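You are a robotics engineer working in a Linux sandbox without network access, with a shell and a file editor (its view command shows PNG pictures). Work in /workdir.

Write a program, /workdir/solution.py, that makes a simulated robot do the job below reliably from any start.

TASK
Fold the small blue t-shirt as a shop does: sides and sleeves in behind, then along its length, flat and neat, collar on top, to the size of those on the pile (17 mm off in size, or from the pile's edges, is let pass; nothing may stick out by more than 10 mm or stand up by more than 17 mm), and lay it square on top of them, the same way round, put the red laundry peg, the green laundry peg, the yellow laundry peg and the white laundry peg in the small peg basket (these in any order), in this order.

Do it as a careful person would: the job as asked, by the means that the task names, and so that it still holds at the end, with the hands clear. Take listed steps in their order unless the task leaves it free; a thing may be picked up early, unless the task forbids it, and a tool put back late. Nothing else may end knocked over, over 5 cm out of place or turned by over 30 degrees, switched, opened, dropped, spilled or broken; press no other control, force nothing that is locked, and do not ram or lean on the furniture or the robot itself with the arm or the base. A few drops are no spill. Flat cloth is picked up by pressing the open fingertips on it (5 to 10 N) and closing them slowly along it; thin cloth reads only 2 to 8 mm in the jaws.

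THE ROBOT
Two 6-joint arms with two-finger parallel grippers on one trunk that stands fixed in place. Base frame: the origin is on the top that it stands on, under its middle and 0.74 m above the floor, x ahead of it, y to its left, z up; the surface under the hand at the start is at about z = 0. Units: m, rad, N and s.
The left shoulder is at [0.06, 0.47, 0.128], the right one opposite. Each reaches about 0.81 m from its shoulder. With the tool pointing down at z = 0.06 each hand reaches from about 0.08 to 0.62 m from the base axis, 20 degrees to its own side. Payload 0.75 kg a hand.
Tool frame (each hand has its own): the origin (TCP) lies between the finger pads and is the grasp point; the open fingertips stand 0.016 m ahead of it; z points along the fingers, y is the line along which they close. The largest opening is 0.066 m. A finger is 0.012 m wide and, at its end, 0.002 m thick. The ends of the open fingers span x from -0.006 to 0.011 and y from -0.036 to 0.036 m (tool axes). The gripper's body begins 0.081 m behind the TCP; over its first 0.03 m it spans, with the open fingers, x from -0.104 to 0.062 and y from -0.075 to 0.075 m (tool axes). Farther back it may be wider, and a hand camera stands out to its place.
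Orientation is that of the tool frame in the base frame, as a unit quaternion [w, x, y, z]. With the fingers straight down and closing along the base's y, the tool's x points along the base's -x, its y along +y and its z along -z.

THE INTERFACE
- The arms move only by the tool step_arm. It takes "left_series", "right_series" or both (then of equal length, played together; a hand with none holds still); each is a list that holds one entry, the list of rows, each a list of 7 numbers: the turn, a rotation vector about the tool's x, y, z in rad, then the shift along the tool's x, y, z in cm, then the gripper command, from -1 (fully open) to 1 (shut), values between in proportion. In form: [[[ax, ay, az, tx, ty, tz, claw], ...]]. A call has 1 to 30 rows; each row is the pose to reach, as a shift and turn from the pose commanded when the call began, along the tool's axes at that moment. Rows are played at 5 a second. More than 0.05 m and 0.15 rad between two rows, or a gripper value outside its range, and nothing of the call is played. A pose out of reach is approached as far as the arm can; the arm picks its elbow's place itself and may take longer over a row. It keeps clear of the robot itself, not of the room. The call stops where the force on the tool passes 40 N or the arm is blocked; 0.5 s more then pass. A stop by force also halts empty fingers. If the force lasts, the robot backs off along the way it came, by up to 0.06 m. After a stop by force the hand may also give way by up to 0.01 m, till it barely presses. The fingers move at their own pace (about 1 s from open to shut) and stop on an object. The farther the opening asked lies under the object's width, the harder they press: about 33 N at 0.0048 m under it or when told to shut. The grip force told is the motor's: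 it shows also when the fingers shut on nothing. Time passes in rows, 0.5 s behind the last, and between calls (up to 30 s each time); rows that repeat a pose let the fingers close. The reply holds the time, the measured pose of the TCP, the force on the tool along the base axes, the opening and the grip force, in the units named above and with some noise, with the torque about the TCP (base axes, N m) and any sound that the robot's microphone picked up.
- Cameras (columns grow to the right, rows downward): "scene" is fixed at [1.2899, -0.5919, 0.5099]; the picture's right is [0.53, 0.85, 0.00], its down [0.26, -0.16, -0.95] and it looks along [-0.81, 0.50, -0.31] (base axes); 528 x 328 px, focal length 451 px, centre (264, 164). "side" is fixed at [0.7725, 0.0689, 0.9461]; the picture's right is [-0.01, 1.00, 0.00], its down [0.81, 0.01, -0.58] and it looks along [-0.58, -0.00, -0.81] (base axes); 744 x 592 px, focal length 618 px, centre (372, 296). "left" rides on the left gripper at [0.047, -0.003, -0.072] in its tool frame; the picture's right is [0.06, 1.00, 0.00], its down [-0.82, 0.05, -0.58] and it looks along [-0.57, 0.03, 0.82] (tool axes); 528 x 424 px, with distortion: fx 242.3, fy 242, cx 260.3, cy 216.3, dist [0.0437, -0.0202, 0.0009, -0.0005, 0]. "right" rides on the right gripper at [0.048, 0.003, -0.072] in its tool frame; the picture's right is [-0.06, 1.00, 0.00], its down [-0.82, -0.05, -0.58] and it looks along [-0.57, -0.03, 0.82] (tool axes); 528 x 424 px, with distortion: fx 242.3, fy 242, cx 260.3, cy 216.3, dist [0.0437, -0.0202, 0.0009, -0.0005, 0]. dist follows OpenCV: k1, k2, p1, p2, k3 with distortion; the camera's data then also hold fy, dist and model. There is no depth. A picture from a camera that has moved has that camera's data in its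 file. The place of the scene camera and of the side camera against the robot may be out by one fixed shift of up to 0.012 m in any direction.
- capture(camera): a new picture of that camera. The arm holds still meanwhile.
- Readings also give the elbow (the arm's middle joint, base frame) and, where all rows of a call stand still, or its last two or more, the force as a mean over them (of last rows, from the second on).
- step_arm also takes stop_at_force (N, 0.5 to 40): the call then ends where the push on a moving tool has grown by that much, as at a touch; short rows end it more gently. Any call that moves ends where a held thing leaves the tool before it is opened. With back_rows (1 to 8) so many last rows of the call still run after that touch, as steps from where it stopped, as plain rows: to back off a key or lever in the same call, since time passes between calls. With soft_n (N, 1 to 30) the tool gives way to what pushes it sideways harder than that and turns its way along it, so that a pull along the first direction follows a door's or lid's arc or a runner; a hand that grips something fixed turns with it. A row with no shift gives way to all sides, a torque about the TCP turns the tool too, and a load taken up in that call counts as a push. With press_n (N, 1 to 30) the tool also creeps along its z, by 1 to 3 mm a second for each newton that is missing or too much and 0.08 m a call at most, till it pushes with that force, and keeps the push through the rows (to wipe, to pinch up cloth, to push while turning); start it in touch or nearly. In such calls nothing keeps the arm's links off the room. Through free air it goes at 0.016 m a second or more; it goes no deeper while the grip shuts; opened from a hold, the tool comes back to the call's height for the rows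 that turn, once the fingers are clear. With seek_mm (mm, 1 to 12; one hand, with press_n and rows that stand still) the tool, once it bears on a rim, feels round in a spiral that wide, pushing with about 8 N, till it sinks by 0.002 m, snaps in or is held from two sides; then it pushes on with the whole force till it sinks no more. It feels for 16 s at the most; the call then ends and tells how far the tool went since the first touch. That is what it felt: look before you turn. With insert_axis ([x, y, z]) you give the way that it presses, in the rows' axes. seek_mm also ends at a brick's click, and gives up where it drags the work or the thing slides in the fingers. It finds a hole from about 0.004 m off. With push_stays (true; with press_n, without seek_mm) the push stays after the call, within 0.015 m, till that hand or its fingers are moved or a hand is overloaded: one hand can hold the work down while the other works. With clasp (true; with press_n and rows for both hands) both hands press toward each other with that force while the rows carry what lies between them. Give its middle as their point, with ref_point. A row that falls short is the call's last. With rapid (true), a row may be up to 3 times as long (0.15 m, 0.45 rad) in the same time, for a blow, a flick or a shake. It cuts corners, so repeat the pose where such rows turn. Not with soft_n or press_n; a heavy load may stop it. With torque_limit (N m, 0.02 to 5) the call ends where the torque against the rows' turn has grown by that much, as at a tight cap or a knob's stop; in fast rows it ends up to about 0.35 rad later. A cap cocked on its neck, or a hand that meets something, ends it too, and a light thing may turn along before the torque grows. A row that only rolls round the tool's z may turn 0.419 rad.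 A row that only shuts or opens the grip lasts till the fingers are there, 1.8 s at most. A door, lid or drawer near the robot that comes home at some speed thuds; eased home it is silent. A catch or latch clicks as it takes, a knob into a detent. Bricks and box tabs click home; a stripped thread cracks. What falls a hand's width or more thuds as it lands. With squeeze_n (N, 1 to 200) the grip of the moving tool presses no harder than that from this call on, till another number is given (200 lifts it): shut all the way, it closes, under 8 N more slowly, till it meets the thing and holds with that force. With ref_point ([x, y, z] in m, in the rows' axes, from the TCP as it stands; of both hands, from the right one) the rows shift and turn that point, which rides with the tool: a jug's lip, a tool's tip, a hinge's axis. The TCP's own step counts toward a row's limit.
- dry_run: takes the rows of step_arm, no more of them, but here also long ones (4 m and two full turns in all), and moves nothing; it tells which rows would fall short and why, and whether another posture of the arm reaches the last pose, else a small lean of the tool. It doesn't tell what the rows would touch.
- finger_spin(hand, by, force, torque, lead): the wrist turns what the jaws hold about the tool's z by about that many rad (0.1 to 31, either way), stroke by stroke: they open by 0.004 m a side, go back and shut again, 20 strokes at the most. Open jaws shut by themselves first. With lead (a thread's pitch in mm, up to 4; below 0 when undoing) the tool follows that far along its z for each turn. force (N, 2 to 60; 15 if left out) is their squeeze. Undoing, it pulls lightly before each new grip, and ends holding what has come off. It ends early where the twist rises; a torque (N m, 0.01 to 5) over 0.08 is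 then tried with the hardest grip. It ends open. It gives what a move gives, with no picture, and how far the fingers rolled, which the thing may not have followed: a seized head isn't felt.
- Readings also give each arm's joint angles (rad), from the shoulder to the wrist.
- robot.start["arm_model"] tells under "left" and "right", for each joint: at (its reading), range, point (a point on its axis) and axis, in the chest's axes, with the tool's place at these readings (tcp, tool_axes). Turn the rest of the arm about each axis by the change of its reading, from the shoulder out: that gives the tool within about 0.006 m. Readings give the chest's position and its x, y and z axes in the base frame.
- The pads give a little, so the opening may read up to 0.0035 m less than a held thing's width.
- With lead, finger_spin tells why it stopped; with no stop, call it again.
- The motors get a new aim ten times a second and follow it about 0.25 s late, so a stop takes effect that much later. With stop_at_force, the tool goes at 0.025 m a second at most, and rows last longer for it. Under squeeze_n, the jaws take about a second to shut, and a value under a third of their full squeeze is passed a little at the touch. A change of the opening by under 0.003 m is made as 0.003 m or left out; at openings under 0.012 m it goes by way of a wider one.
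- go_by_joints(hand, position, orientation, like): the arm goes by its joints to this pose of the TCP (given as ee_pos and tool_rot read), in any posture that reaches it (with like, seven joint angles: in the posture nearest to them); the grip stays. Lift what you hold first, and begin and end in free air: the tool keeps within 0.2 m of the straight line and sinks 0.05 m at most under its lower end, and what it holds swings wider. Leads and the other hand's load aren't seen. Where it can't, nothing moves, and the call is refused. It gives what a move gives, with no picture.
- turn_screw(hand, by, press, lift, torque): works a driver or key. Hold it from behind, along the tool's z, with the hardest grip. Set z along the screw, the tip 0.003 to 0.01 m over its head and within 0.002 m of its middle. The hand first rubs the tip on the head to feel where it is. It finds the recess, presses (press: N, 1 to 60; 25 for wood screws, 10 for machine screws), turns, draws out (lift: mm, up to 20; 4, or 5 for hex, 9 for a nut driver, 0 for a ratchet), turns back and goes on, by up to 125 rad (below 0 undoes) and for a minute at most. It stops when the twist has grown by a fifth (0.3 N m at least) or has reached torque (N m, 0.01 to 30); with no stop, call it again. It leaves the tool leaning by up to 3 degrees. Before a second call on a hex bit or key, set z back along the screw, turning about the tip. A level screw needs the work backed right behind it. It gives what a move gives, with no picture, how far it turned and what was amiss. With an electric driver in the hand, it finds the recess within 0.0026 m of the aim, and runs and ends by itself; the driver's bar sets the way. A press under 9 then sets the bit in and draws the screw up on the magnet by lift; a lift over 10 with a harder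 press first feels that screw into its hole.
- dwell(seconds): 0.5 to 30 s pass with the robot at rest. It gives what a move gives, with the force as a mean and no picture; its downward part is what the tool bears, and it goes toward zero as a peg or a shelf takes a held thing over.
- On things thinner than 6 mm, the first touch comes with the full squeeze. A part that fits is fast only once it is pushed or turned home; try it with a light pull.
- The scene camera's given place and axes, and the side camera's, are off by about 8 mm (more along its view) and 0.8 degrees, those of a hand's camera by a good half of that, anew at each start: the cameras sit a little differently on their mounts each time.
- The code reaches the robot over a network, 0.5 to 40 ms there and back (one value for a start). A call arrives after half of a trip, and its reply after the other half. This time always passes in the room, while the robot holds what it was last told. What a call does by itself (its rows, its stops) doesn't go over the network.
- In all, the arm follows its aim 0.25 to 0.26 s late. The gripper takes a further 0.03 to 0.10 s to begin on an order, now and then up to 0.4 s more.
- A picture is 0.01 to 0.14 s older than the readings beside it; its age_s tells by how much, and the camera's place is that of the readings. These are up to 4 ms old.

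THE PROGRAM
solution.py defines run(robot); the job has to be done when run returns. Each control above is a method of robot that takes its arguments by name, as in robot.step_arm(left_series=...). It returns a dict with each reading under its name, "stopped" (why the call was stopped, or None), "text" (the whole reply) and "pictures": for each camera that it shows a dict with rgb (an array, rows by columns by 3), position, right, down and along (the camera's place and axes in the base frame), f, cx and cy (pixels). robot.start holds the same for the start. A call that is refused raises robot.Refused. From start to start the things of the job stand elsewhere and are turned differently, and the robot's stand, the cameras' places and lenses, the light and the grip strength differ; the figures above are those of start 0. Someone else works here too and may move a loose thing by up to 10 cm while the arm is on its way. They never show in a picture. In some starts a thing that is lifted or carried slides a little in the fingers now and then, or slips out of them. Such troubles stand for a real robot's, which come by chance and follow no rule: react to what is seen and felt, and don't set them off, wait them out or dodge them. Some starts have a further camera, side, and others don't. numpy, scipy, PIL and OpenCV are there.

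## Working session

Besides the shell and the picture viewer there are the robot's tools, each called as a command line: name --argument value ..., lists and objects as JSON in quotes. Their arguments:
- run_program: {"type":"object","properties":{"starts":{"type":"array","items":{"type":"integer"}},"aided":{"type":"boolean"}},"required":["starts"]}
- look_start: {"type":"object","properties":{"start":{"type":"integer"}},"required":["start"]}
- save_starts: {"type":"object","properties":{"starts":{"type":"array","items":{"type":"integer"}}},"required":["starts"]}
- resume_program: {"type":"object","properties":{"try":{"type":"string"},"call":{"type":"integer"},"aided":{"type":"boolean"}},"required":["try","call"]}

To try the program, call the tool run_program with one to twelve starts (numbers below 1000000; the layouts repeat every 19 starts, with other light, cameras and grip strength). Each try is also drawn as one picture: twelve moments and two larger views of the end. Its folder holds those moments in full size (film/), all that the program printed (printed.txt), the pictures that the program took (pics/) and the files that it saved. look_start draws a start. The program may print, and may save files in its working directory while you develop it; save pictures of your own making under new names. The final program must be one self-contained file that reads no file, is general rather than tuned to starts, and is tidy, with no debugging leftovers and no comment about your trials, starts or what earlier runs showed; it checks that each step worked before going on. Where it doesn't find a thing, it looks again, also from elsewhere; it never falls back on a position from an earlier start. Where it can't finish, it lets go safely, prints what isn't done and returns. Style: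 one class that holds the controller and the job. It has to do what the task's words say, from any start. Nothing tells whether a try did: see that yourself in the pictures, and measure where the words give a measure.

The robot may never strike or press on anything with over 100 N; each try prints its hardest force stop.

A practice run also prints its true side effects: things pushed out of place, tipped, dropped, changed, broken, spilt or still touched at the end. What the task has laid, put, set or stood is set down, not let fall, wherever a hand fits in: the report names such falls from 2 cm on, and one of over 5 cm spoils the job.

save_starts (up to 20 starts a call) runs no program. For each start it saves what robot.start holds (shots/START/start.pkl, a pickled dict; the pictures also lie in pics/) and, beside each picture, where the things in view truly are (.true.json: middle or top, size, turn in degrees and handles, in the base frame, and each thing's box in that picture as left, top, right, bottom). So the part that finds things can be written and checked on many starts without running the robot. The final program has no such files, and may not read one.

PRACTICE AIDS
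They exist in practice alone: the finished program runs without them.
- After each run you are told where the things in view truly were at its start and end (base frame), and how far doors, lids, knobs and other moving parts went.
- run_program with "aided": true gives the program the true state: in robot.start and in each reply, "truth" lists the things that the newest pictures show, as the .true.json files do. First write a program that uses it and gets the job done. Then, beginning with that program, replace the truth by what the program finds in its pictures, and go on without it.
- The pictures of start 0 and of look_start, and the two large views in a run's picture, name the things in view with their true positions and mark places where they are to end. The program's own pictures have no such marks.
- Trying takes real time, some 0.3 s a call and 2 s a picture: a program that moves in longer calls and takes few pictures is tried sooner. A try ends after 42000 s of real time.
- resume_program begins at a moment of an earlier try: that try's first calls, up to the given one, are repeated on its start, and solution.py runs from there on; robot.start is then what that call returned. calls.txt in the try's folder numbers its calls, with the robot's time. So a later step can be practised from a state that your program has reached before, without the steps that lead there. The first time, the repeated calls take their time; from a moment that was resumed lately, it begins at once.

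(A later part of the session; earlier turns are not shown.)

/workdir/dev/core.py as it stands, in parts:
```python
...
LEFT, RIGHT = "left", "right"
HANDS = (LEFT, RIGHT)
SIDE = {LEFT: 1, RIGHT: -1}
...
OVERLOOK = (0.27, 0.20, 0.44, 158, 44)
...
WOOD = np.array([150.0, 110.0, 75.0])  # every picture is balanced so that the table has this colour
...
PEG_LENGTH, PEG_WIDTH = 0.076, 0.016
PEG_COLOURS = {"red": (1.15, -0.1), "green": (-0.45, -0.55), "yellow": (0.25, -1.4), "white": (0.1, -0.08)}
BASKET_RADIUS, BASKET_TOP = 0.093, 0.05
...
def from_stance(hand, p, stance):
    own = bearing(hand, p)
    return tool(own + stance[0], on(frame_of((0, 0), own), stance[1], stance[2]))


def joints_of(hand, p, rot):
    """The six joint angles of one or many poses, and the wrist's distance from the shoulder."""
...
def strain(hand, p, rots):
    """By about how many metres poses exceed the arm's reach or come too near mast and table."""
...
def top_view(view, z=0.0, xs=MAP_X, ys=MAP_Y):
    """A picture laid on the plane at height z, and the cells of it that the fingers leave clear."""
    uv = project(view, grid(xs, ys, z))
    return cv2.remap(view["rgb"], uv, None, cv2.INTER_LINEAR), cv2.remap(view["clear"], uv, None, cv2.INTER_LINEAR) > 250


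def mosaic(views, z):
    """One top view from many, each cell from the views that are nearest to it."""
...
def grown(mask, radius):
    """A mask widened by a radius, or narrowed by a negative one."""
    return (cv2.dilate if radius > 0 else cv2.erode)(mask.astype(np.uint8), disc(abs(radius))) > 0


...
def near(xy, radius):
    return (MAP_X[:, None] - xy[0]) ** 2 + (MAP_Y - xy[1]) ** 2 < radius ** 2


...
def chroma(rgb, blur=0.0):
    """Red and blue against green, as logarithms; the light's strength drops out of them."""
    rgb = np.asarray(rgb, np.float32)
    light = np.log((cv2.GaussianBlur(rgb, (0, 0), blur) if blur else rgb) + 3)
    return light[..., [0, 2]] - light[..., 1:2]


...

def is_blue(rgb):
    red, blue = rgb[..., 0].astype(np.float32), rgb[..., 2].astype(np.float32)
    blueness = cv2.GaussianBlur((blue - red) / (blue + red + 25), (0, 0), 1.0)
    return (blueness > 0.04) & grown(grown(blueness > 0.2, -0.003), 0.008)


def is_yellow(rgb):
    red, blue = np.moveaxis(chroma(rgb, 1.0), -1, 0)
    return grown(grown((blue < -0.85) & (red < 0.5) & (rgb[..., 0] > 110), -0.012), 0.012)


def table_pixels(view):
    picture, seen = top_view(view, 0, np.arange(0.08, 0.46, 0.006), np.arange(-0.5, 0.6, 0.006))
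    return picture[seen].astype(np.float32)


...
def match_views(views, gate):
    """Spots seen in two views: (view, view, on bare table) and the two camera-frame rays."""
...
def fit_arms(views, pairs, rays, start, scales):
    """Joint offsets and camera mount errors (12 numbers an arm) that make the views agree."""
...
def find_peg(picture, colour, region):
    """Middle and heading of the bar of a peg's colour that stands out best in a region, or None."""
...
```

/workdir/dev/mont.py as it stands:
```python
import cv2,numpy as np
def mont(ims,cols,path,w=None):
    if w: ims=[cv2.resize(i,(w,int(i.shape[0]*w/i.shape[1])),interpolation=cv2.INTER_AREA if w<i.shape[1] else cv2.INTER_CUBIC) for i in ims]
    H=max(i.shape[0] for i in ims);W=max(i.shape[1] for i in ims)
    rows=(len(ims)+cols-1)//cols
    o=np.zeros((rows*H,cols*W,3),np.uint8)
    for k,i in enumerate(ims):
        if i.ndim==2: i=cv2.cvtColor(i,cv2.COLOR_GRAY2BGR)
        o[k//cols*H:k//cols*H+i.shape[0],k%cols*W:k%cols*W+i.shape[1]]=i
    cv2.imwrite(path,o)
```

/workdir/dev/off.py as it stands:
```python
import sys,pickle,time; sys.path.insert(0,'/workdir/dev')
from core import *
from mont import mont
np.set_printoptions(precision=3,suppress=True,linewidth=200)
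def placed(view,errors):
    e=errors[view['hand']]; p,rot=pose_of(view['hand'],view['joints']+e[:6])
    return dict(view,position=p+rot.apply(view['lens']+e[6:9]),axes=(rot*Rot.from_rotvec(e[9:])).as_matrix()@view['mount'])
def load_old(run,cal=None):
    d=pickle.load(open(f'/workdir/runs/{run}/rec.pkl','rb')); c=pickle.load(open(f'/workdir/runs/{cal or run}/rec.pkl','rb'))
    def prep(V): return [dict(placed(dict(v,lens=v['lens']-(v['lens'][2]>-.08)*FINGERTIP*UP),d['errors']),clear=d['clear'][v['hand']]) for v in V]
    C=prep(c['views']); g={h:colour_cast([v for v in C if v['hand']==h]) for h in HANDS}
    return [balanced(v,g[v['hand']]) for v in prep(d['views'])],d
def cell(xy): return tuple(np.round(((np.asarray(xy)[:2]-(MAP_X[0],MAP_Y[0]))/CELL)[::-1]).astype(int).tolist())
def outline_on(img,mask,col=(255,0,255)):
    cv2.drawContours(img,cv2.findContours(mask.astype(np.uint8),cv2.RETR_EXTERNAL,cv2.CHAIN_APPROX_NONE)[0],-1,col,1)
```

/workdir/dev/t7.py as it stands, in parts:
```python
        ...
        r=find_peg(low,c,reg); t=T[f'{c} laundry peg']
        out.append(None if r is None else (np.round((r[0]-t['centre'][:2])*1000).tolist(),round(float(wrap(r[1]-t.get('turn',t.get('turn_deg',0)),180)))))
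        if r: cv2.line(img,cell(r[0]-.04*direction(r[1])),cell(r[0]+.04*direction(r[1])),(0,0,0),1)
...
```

View /workdir/dev/a.png

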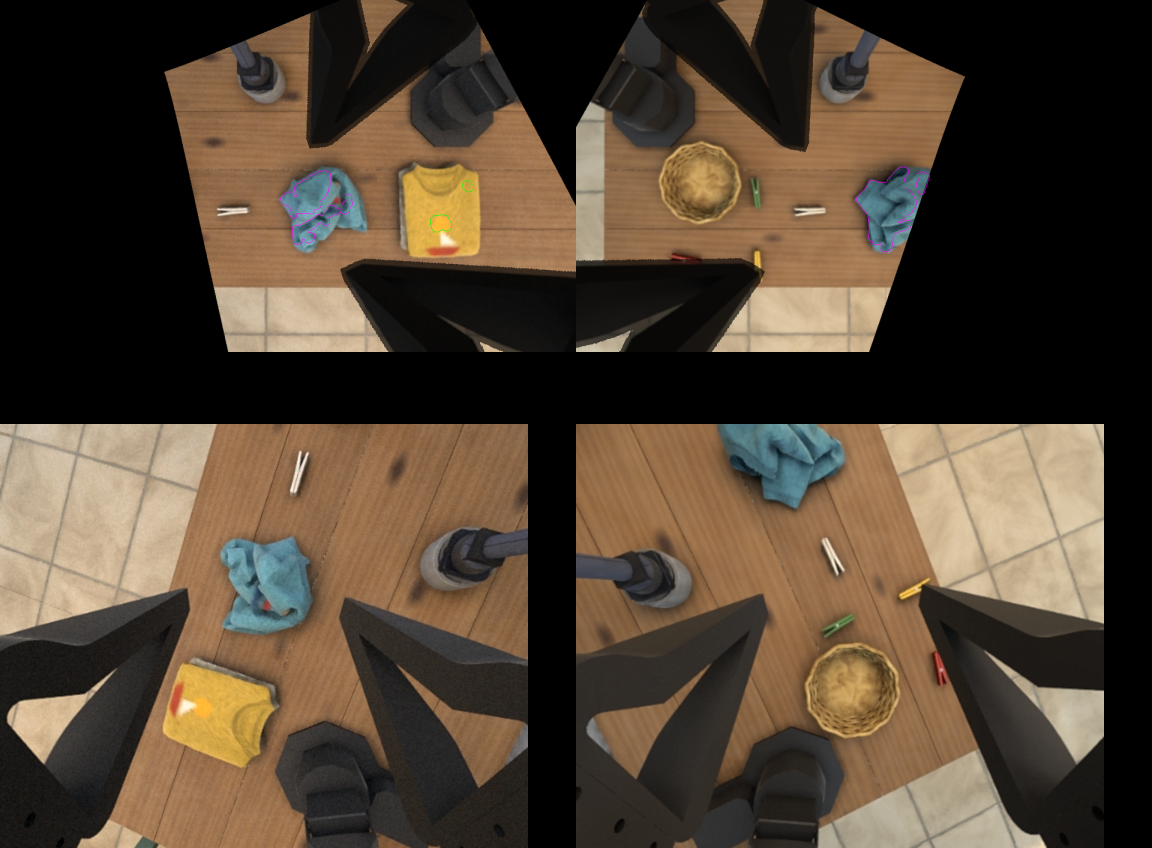

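```bash
cd /workdir/dev; cat > t8.py <<'E'
from off import *
print('wood',chroma(WOOD))
for s in (1,8,16,17,18,30):
    V,d=load_old(f'008_start{s}'); T=d['views'][-1]['truth']; T.update(d['rec'][-1]['truth'])
    o=[]
    for name,rad,z,vs in (('small blue t-shirt',.06,.03,V[-2:-1]),('folded yellow t-shirt',.075,.042,V[-2:-1]),('small peg basket',.085,.04,V[-1:])):
        p,seen=top_view(vs[0],z); m=near(T[name]['centre'],rad)&seen; c=chroma(p,1.)[m]; f=p.astype(float); b=((f[...,2]-f[...,0])/(f[...,2]+f[...,0]+25))[m]
        o.append(f"{name[-12:]} R{np.percentile(c[:,0],[10,50,90]).round(2)} B{np.percentile(c[:,1],[10,50,90]).round(2)} v{np.median(p[m],0)}"+(f" bl{np.percentile(b,[10,50,90]).round(2)}" if 'blue' in name else ''))
    print(s,*o,sep='\n   ')
    low=mosaic(V,.012); o=[]
    for c in PEG_COLOURS:
        t=T[f'{c} laundry peg']; m=near(t['centre'],.03); ch=chroma(low,.7)[m]; dist=np.linalg.norm(ch-chroma(WOOD),axis=1); k=dist>np.percentile(dist,85)
        o.append(f"{c} {np.median(ch[k],0).round(2)} {np.median(low[m][k],0)}")
    print('   ',*o)
print(t,T['folded yellow t-shirt'])
E
python t8.py
```

```text
wood [ 0.303 -0.371]
1
   blue t-shirt R[-0.4  -0.36 -0.24] B[0.01 0.06 0.11] v[ 93. 132. 142.] bl[0.12 0.19 0.23]
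   llow t-shirt R[0.23 0.24 0.26] B[-0.89 -0.84 -0.79] v[220. 173.  72.]
   l peg basket R[0.22 0.26 0.31] B[-0.61 -0.54 -0.49] v[152. 116.  66.]
    red [ 0.85 -0.22] [135.   53.5  41.5] green [-0.3  -0.56] [ 88. 120.  68.] yellow [ 0.23 -0.93] [220.5 175.   69. ] white [ 0.07 -0.12] [241. 224. 199.]
8
   blue t-shirt R[-0.43 -0.38 -0.29] B[-0.01  0.03  0.08] v[ 96. 139. 141.] bl[0.13 0.19 0.23]
   llow t-shirt R[0.22 0.23 0.24] B[-0.89 -0.85 -0.81] v[228. 181.  75.]
   l peg basket R[0.24 0.28 0.31] B[-0.63 -0.58 -0.52] v[152. 113.  62.]
    red [ 0.97 -0.25] [161.   60.   44.5] green [-0.31 -0.55] [ 92. 127.  73.] yellow [ 0.29 -1.03] [120.  86.  24.] white [ 0.05 -0.13] [242. 230. 203.]
16
   blue t-shirt R[-0.37 -0.33 -0.24] B[0.03 0.06 0.11] v[ 99. 137. 145.] bl[0.12 0.18 0.21]
   llow t-shirt R[0.23 0.24 0.25] B[-0.85 -0.81 -0.76] v[218. 172.  74.]
   l peg basket R[0.22 0.25 0.28] B[-0.57 -0.52 -0.47] v[166. 129.  75.]
    red [ 0.91 -0.25] [165.   65.5  50.5] green [-0.31 -0.54] [ 99. 135.  78.] yellow [ 0.27 -1.07] [117.  85.  23.] white [ 0.05 -0.1 ] [234.5 225.  203. ]
17
   blue t-shirt R[-0.35 -0.3  -0.19] B[-0.02  0.03  0.08] v[ 95. 127. 130.] bl[0.08 0.15 0.19]
   llow t-shirt R[0.23 0.25 0.26] B[-0.81 -0.77 -0.74] v[220. 171.  77.]
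   l peg basket R[0.25 0.28 0.33] B[-0.6  -0.54 -0.48] v[150. 110.  63.]
    red [ 0.83 -0.2 ] [180.   76.5  62.5] green [-0.26 -0.49] [ 91. 118.  72.] yellow [ 0.26 -0.88] [151.5 115.5  43.5] white [ 0.1 -0.1] [160.5 147.  133. ]
18
   blue t-shirt R[-0.37 -0.34 -0.24] B[0.   0.03 0.09] v[ 94. 130. 134.] bl[0.11 0.17 0.21]
   llow t-shirt R[0.23 0.23 0.25] B[-0.88 -0.83 -0.78] v[210. 165.  70.]
   l peg basket R[0.24 0.27 0.31] B[-0.61 -0.56 -0.5 ] v[160. 120.  67.]
    red [ 0.89 -0.19] [184.  73.  60.] green [-0.31 -0.53] [ 95. 130.  76.] yellow [ 0.31 -1.08] [124.   88.5  25. ] white [ 0.06 -0.1 ] [225. 212. 192.]
30
   blue t-shirt R[-0.41 -0.36 -0.25] B[0.01 0.05 0.1 ] v[ 93. 132. 141.] bl[0.12 0.19 0.23]
   llow t-shirt R[0.23 0.24 0.26] B[-0.87 -0.82 -0.79] v[231. 181.  77.]
   l peg basket R[0.23 0.26 0.31] B[-0.61 -0.54 -0.49] v[153. 116.  66.]
    red [ 0.83 -0.22] [165.  70.  55.] green [-0.29 -0.52] [ 86. 117.  69.] yellow [ 0.24 -0.88] [214.  167.5  68. ] white [ 0.07 -0.12] [234. 218. 193.]
{'name': 'white laundry peg', 'centre': [0.319, -0.145, 0.008], 'size': [0.076, 0.018, 0.016], 'yaw': -82.0, 'tilt': 0, 'foot_top_z': [0.0, 0.016]} {'name': 'folded yellow t-shirt', 'centre': [0.306, 0.459, 0.031], 'size': [0.189, 0.229, 0.021], 'yaw': 108.0, 'tilt': 0, 'foot_top_z': [0.021, 0.042]}
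```

```bash
cd /workdir/dev; python - <<'E'
s=open('parts/b_vis.py').read()
a=s.index('def is_blue'); b=s.index('def table_pixels')
s=s[:a]+'''def is_blue(rgb):
    red, blue = np.moveaxis(chroma(rgb, 1.0), -1, 0)
    return (red < 0) & grown(grown((red < -0.15) & (blue > -0.2), -0.003), 0.009)


def is_yellow(rgb):
    red, blue = np.moveaxis(chroma(rgb, 1.0), -1, 0)
    return grown(grown((blue < -0.62) & (red < 0.45) & (rgb[..., 0] > 110), -0.004), 0.004)


'''+s[b:]
open('parts/b_vis.py','w').write(s)
s=open('parts/a_geo.py').read()
s=s.replace('{"red": (1.15, -0.1), "green": (-0.45, -0.55), "yellow": (0.25, -1.4), "white": (0.1, -0.08)}','{"red": (0.88, -0.22), "green": (-0.3, -0.53), "yellow": (0.25, -0.92), "white": (0.06, -0.11)}')
open('parts/a_geo.py','w').write(s)
E
cat parts/a_geo.py parts/b_vis.py > core.py
sed -i "s/t.get('turn',t.get('turn_deg',0))/t['yaw']/" t7.py
cat >> t7.py <<'E'
def cover(stop):
    tot=np.zeros(low.shape,np.uint8)+low//3
    for k,h in enumerate(HANDS):
        x,y,z,roll,lean=stop; p=np.array([x,y*SIDE[h],z]); rot=from_stance(h,p,(roll*SIDE[h],lean,0))
        v=placed(dict(V[-2+k],joints=joints_of(h,p,rot)[0]),{h:np.zeros(12)}); tot[...,2*k]+=100*top_view(v)[1].astype(np.uint8)
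    print(stop,strain(h,p,rot),v['position'])
    cv2.rectangle(tot,cell((.06,-.25)),cell((.52,.25)),(0,255,0),2)
    return cv2.resize(tot,None,fx=.4,fy=.4)
mont([cover(s) for s in [OVERLOOK,(.27,.2,.44,140,40),(.27,.22,.44,140,46),(.3,.2,.42,120,40),(.3,.2,.42,0,0),(.25,.25,.48,150,48)]],3,'b.png')
E
python t7.py
```

```text
1 [([5.0, 1.0], -1), ([3.0, 1.0], -1), ([6.0, 1.0], 0), ([5.0, 4.0], 1)] basket [4. 5.] pile [ 2. -2.] 2.5 [0.21  0.177] area 0.0291735 [0.2 1.1 1.  1.1 0.3]
8 [([4.0, -0.0], 0), ([3.0, 1.0], 0), ([5.0, 3.0], -1), ([5.0, 4.0], 1)] basket [8. 0.] pile [ 1. -1.] -2.0 [0.209 0.176] area 0.03079125 [0.1 1.1 1.  1.1 0.2]
16 [([-5.0, -3.0], -1), ([-4.0, -5.0], 0), ([-1.0, -6.0], -1), ([1.0, -1.0], 2)] basket [-1. -4.] pile [ 2. -5.] -14.500000000000002 [0.207 0.174] area 0.028107 [0.1 1.  0.8 0.9 0.3]
17 [([9.0, 3.0], 1), ([8.0, 3.0], 0), ([7.0, 4.0], 0), ([3.0, 3.0], 2)] basket [6. 4.] pile [-8. -3.] 19.5 [0.206 0.172] area 0.0292545 [0.1 1.  1.2 0.9 0.3]
18 [([4.0, -1.0], 1), ([3.0, 1.0], 0), ([3.0, 2.0], 1), ([3.0, 4.0], 0)] basket [4. 2.] pile [-3.  2.] -8.5 [0.209 0.174] area 0.02866275 [0.1 1.  0.8 0.9 0.3]
30 [([14.0, 10.0], 2), ([12.0, 8.0], 0), ([11.0, 11.0], 1), ([11.0, 9.0], 2)] basket [15.  7.] pile [-3.  3.] 19.5 [0.21  0.175] area 0.029565 [0.1 1.  1.  0.9 0.3]
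{'name': 'white laundry peg', 'centre': [0.319, -0.145, 0.008], 'size': [0.076, 0.018, 0.016], 'yaw': -82.0, 'tilt': 0, 'foot_top_z': [0.0, 0.016]} {'name': 'folded yellow t-shirt', 'centre': [0.306, 0.459, 0.031], 'size': [0.189, 0.229, 0.021], 'yaw': 108.0, 'tilt': 0, 'foot_top_z': [0.021, 0.042]}
(0.27, 0.2, 0.44, 158, 44) 0.025762021815104053 [ 0.24  -0.213  0.534]
(0.27, 0.2, 0.44, 140, 40) 0.0 [ 0.231 -0.204  0.532]
(0.27, 0.22, 0.44, 140, 46) 0.0 [ 0.225 -0.23   0.528]
(0.3, 0.2, 0.42, 120, 40) 0.0 [ 0.246 -0.201  0.504]
(0.3, 0.2, 0.42, 0, 0) 0.09358626994361899 [ 0.26  -0.241  0.494]
(0.25, 0.25, 0.48, 150, 48) 0.011799387799149443 [ 0.21  -0.264  0.57 ]
```

View /workdir/dev/a.png

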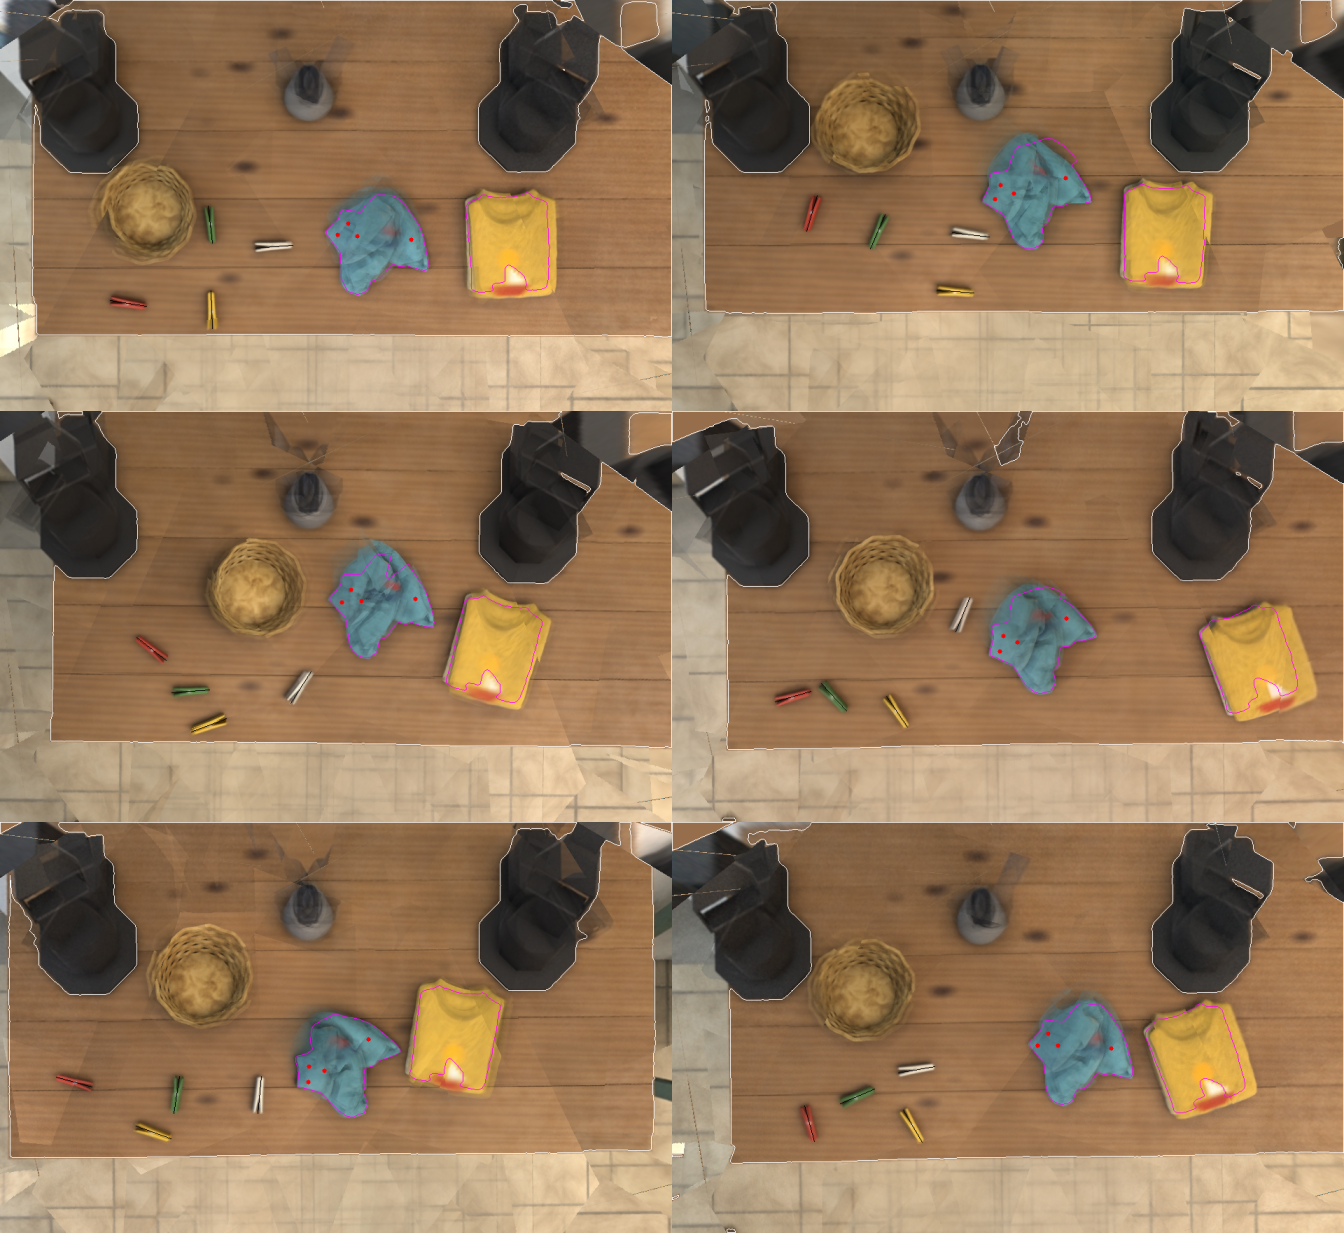

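View /workdir/dev/b.png

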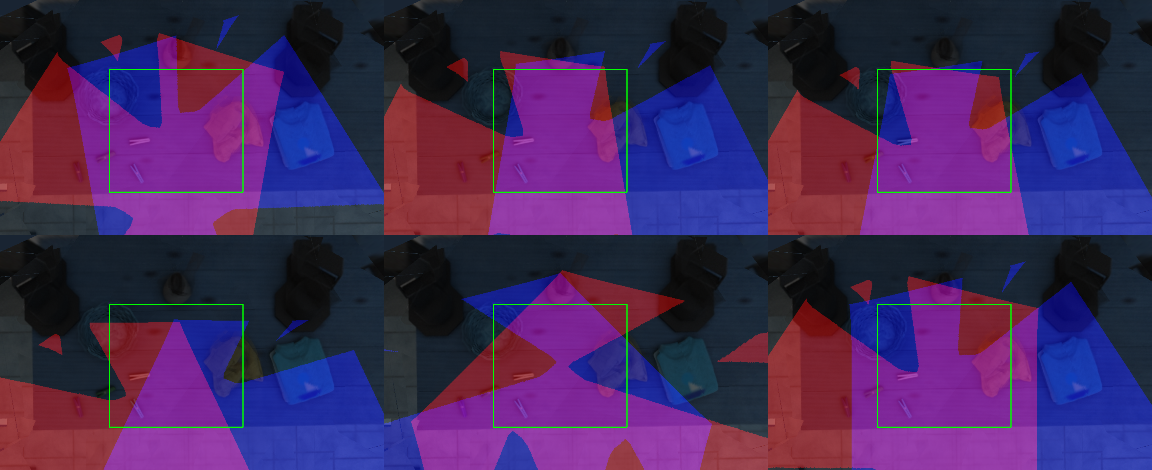

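```bash
cd /workdir/dev; cat > t9.py <<'E'
from off import *
def solve(V):
    x=np.zeros(24)
    for gate,scales in ((0.11,(40,20,10,5,3,2,2)),(0.04,(3,2,1.5,1,1,1))):
        E=dict(zip(HANDS,x.reshape(2,12))); pairs,rays=match_views([placed(v,E) for v in V],gate)
        x,mis=fit_arms(V,pairs,rays,x,scales)
    hs=np.array([v['hand']==LEFT for v in V]); k=hs[pairs[:,0]].astype(int)+hs[pairs[:,1]]
    return dict(zip(HANDS,x.reshape(2,12))),mis,[(int((k==i).sum()),int(pairs[k==i,2].sum())) for i in range(3)]
for s in (1,8,16,17,18,30):
    V,d=load_old(f'008_start{s}'); T=d['views'][-1]['truth']; T.update(d['rec'][-1]['truth'])
    t=time.time(); E,mis,n=solve(V); print(s,round(mis,2),n,round(time.time()-t))
    for h in HANDS: print('  ',h[0],np.round(E[h]*1000),np.round((E[h]-d['errors'][h])*1000))
    V=[placed(v,E) for v in V]
    for h in HANDS:
        low=mosaic([v for v in V if v['hand']==h],.014); out=[]
        for c in PEG_COLOURS:
            t=T[f'{c} laundry peg']; r=find_peg(low,c,near(t['centre'],.04))
            out.append(None if r is None else np.round((r[0]-t['centre'][:2])*1000).tolist())
        print('  ',h[0],out)
    pc=T['folded yellow t-shirt']['centre']; m=near(pc,.09); sc=[]
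    for z in np.arange(.02,.056,.003):
        P=[(chroma(p,1.)[m]) for p,seen in (top_view(v,z) for v in V if v['hand']==LEFT) if seen[m].mean()>.97]
        sc.append(np.var(P,0).sum(-1).mean())
    print('   pile z',np.arange(.02,.056,.003)[np.argmin(sc)],len(P))
E
python t9.py
```

```text
1 0.47 [(5203, 3421), (2426, 1673), (3255, 1234)] 30
   l [  5.   8.  -0. -16. -14.   8.   4.  -3.  -6.   1.  -7.   1.] [ 0.  1. -0. -0.  0.  0.  0.  0.  0.  0. -0.  0.]
   r [ -5.   4.   0.  17. -18.  80.   2.  -2.  -6.   2.  -5.   2.] [-0. -0.  1.  0.  0. -0.  0. -0.  0. -0. -0.  0.]
   l [[2.0, 8.0], [3.0, 6.0], [3.0, 10.0], [5.0, 1.0]]
   r [[3.0, 2.0], [4.0, 1.0], [4.0, 2.0], [5.0, 2.0]]
   pile z 0.03799999999999999 2
8 0.39 [(4992, 3682), (2763, 1907), (4375, 2009)] 29
   l [ -4.   3.  -5.  12. -24.  -5.   9.  -2.   1.  -9.  -0.   0.] [-0. -1.  1. -0. -0.  0.  0.  0. -0.  0. -0. -0.]
   r [ -6.  -4.  11.  26. -11.  28.   4.   0.   8.  -1.  -1.   1.] [ 0.  1. -1. -0. -0.  0.  0.  0.  0.  0.  0. -0.]
   l [[5.0, 7.0], [3.0, 5.0], [2.0, 4.0], [4.0, 2.0]]
   r [[4.0, 2.0], [3.0, 1.0], [2.0, 1.0], [5.0, 2.0]]
   pile z 0.034999999999999996 2
16 0.36 [(5525, 3803), (2861, 1864), (4956, 2750)] 30
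   l [-24.  -8.  10.  33.  -8.  41.  -1.  -5.   2.  -4.  11.   2.] [ 0. -0. -0. -0. -0. -0. -0. -0. -0. -0.  0.  0.]
   r [-18.   3.  -2.  15.  34.  -9.   2.  -1.   6. -12.  -7.   0.] [ 0. -0.  0. -0.  0.  0.  0.  0. -0. -0.  0.  0.]
   l [[-6.0, 2.0], [-5.0, 2.0], [-5.0, -1.0], [-1.0, -3.0]]
   r [[-6.0, -2.0], [-5.0, -4.0], [-4.0, -5.0], [-0.0, -3.0]]
   pile z 0.034999999999999996 2
17 0.55 [(4874, 3161), (2465, 1823), (3900, 2361)] 28
   l [-8. -5. -1. 65.  8. 11.  4. -2. -3. -2.  6.  1.] [ 0.  1. -1.  0. -0. -0.  0. -0.  0. -0. -0. -0.]
   r [ 22. -11.  17. -34. -26.  -0.  -1.  -4.   1.  -2.  -1.   1.] [-0. -1.  1.  0.  0. -0.  0.  0.  0.  0. -0.  0.]
   l [[14.0, 18.0], [9.0, 14.0], [3.0, 12.0], [4.0, 2.0]]
   r [[8.0, 3.0], [7.0, 4.0], [5.0, 5.0], [4.0, 2.0]]
   pile z 0.02 1
18 0.57 [(3850, 2150), (2005, 1164), (4313, 1665)] 33
   l [ -4.  -2.   2.  39.  21. -32.  -2.  -4.  -6.  -2.  -7.  -0.] [ 0. -1.  1.  0. -0.  0.  0.  0. -0.  0.  0. -0.]
   r [ 17.   1.   2. -28. -12. -42.  -3.   2.   5.  -1.   5.  -1.] [-1.  0. -1.  0. -1. -0. -0. -0.  0. -0.  0. -0.]
   l [[1.0, 4.0], [4.0, 7.0], [1.0, 21.0], [3.0, 6.0]]
   r [[4.0, 1.0], [2.0, 2.0], [1.0, 3.0], [2.0, 3.0]]
   pile z 0.034999999999999996 3
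30 0.71 [(4262, 2451), (2578, 1859), (2852, 1320)] 30
   l [ -1.  -5.   5.  58.   5. -36.  -5.  -3.   8.   7.  -1.  -0.] [ 1. -0.  0. -1.  0.  1.  0. -0. -0. -0. -0.  0.]
   r [  5.  -0.   5.  46. -75.  10.   8.  -1.  -8.   5.  -5.   0.] [ 0. -0.  0.  0.  0. -0. -0.  0. -0.  0.  0.  0.]
   l [[-8.0, 19.0], [12.0, 13.0], [7.0, 16.0], [11.0, 8.0]]
   r [[13.0, 11.0], [12.0, 9.0], [10.0, 11.0], [11.0, 8.0]]
   pile z 0.034999999999999996 2
```

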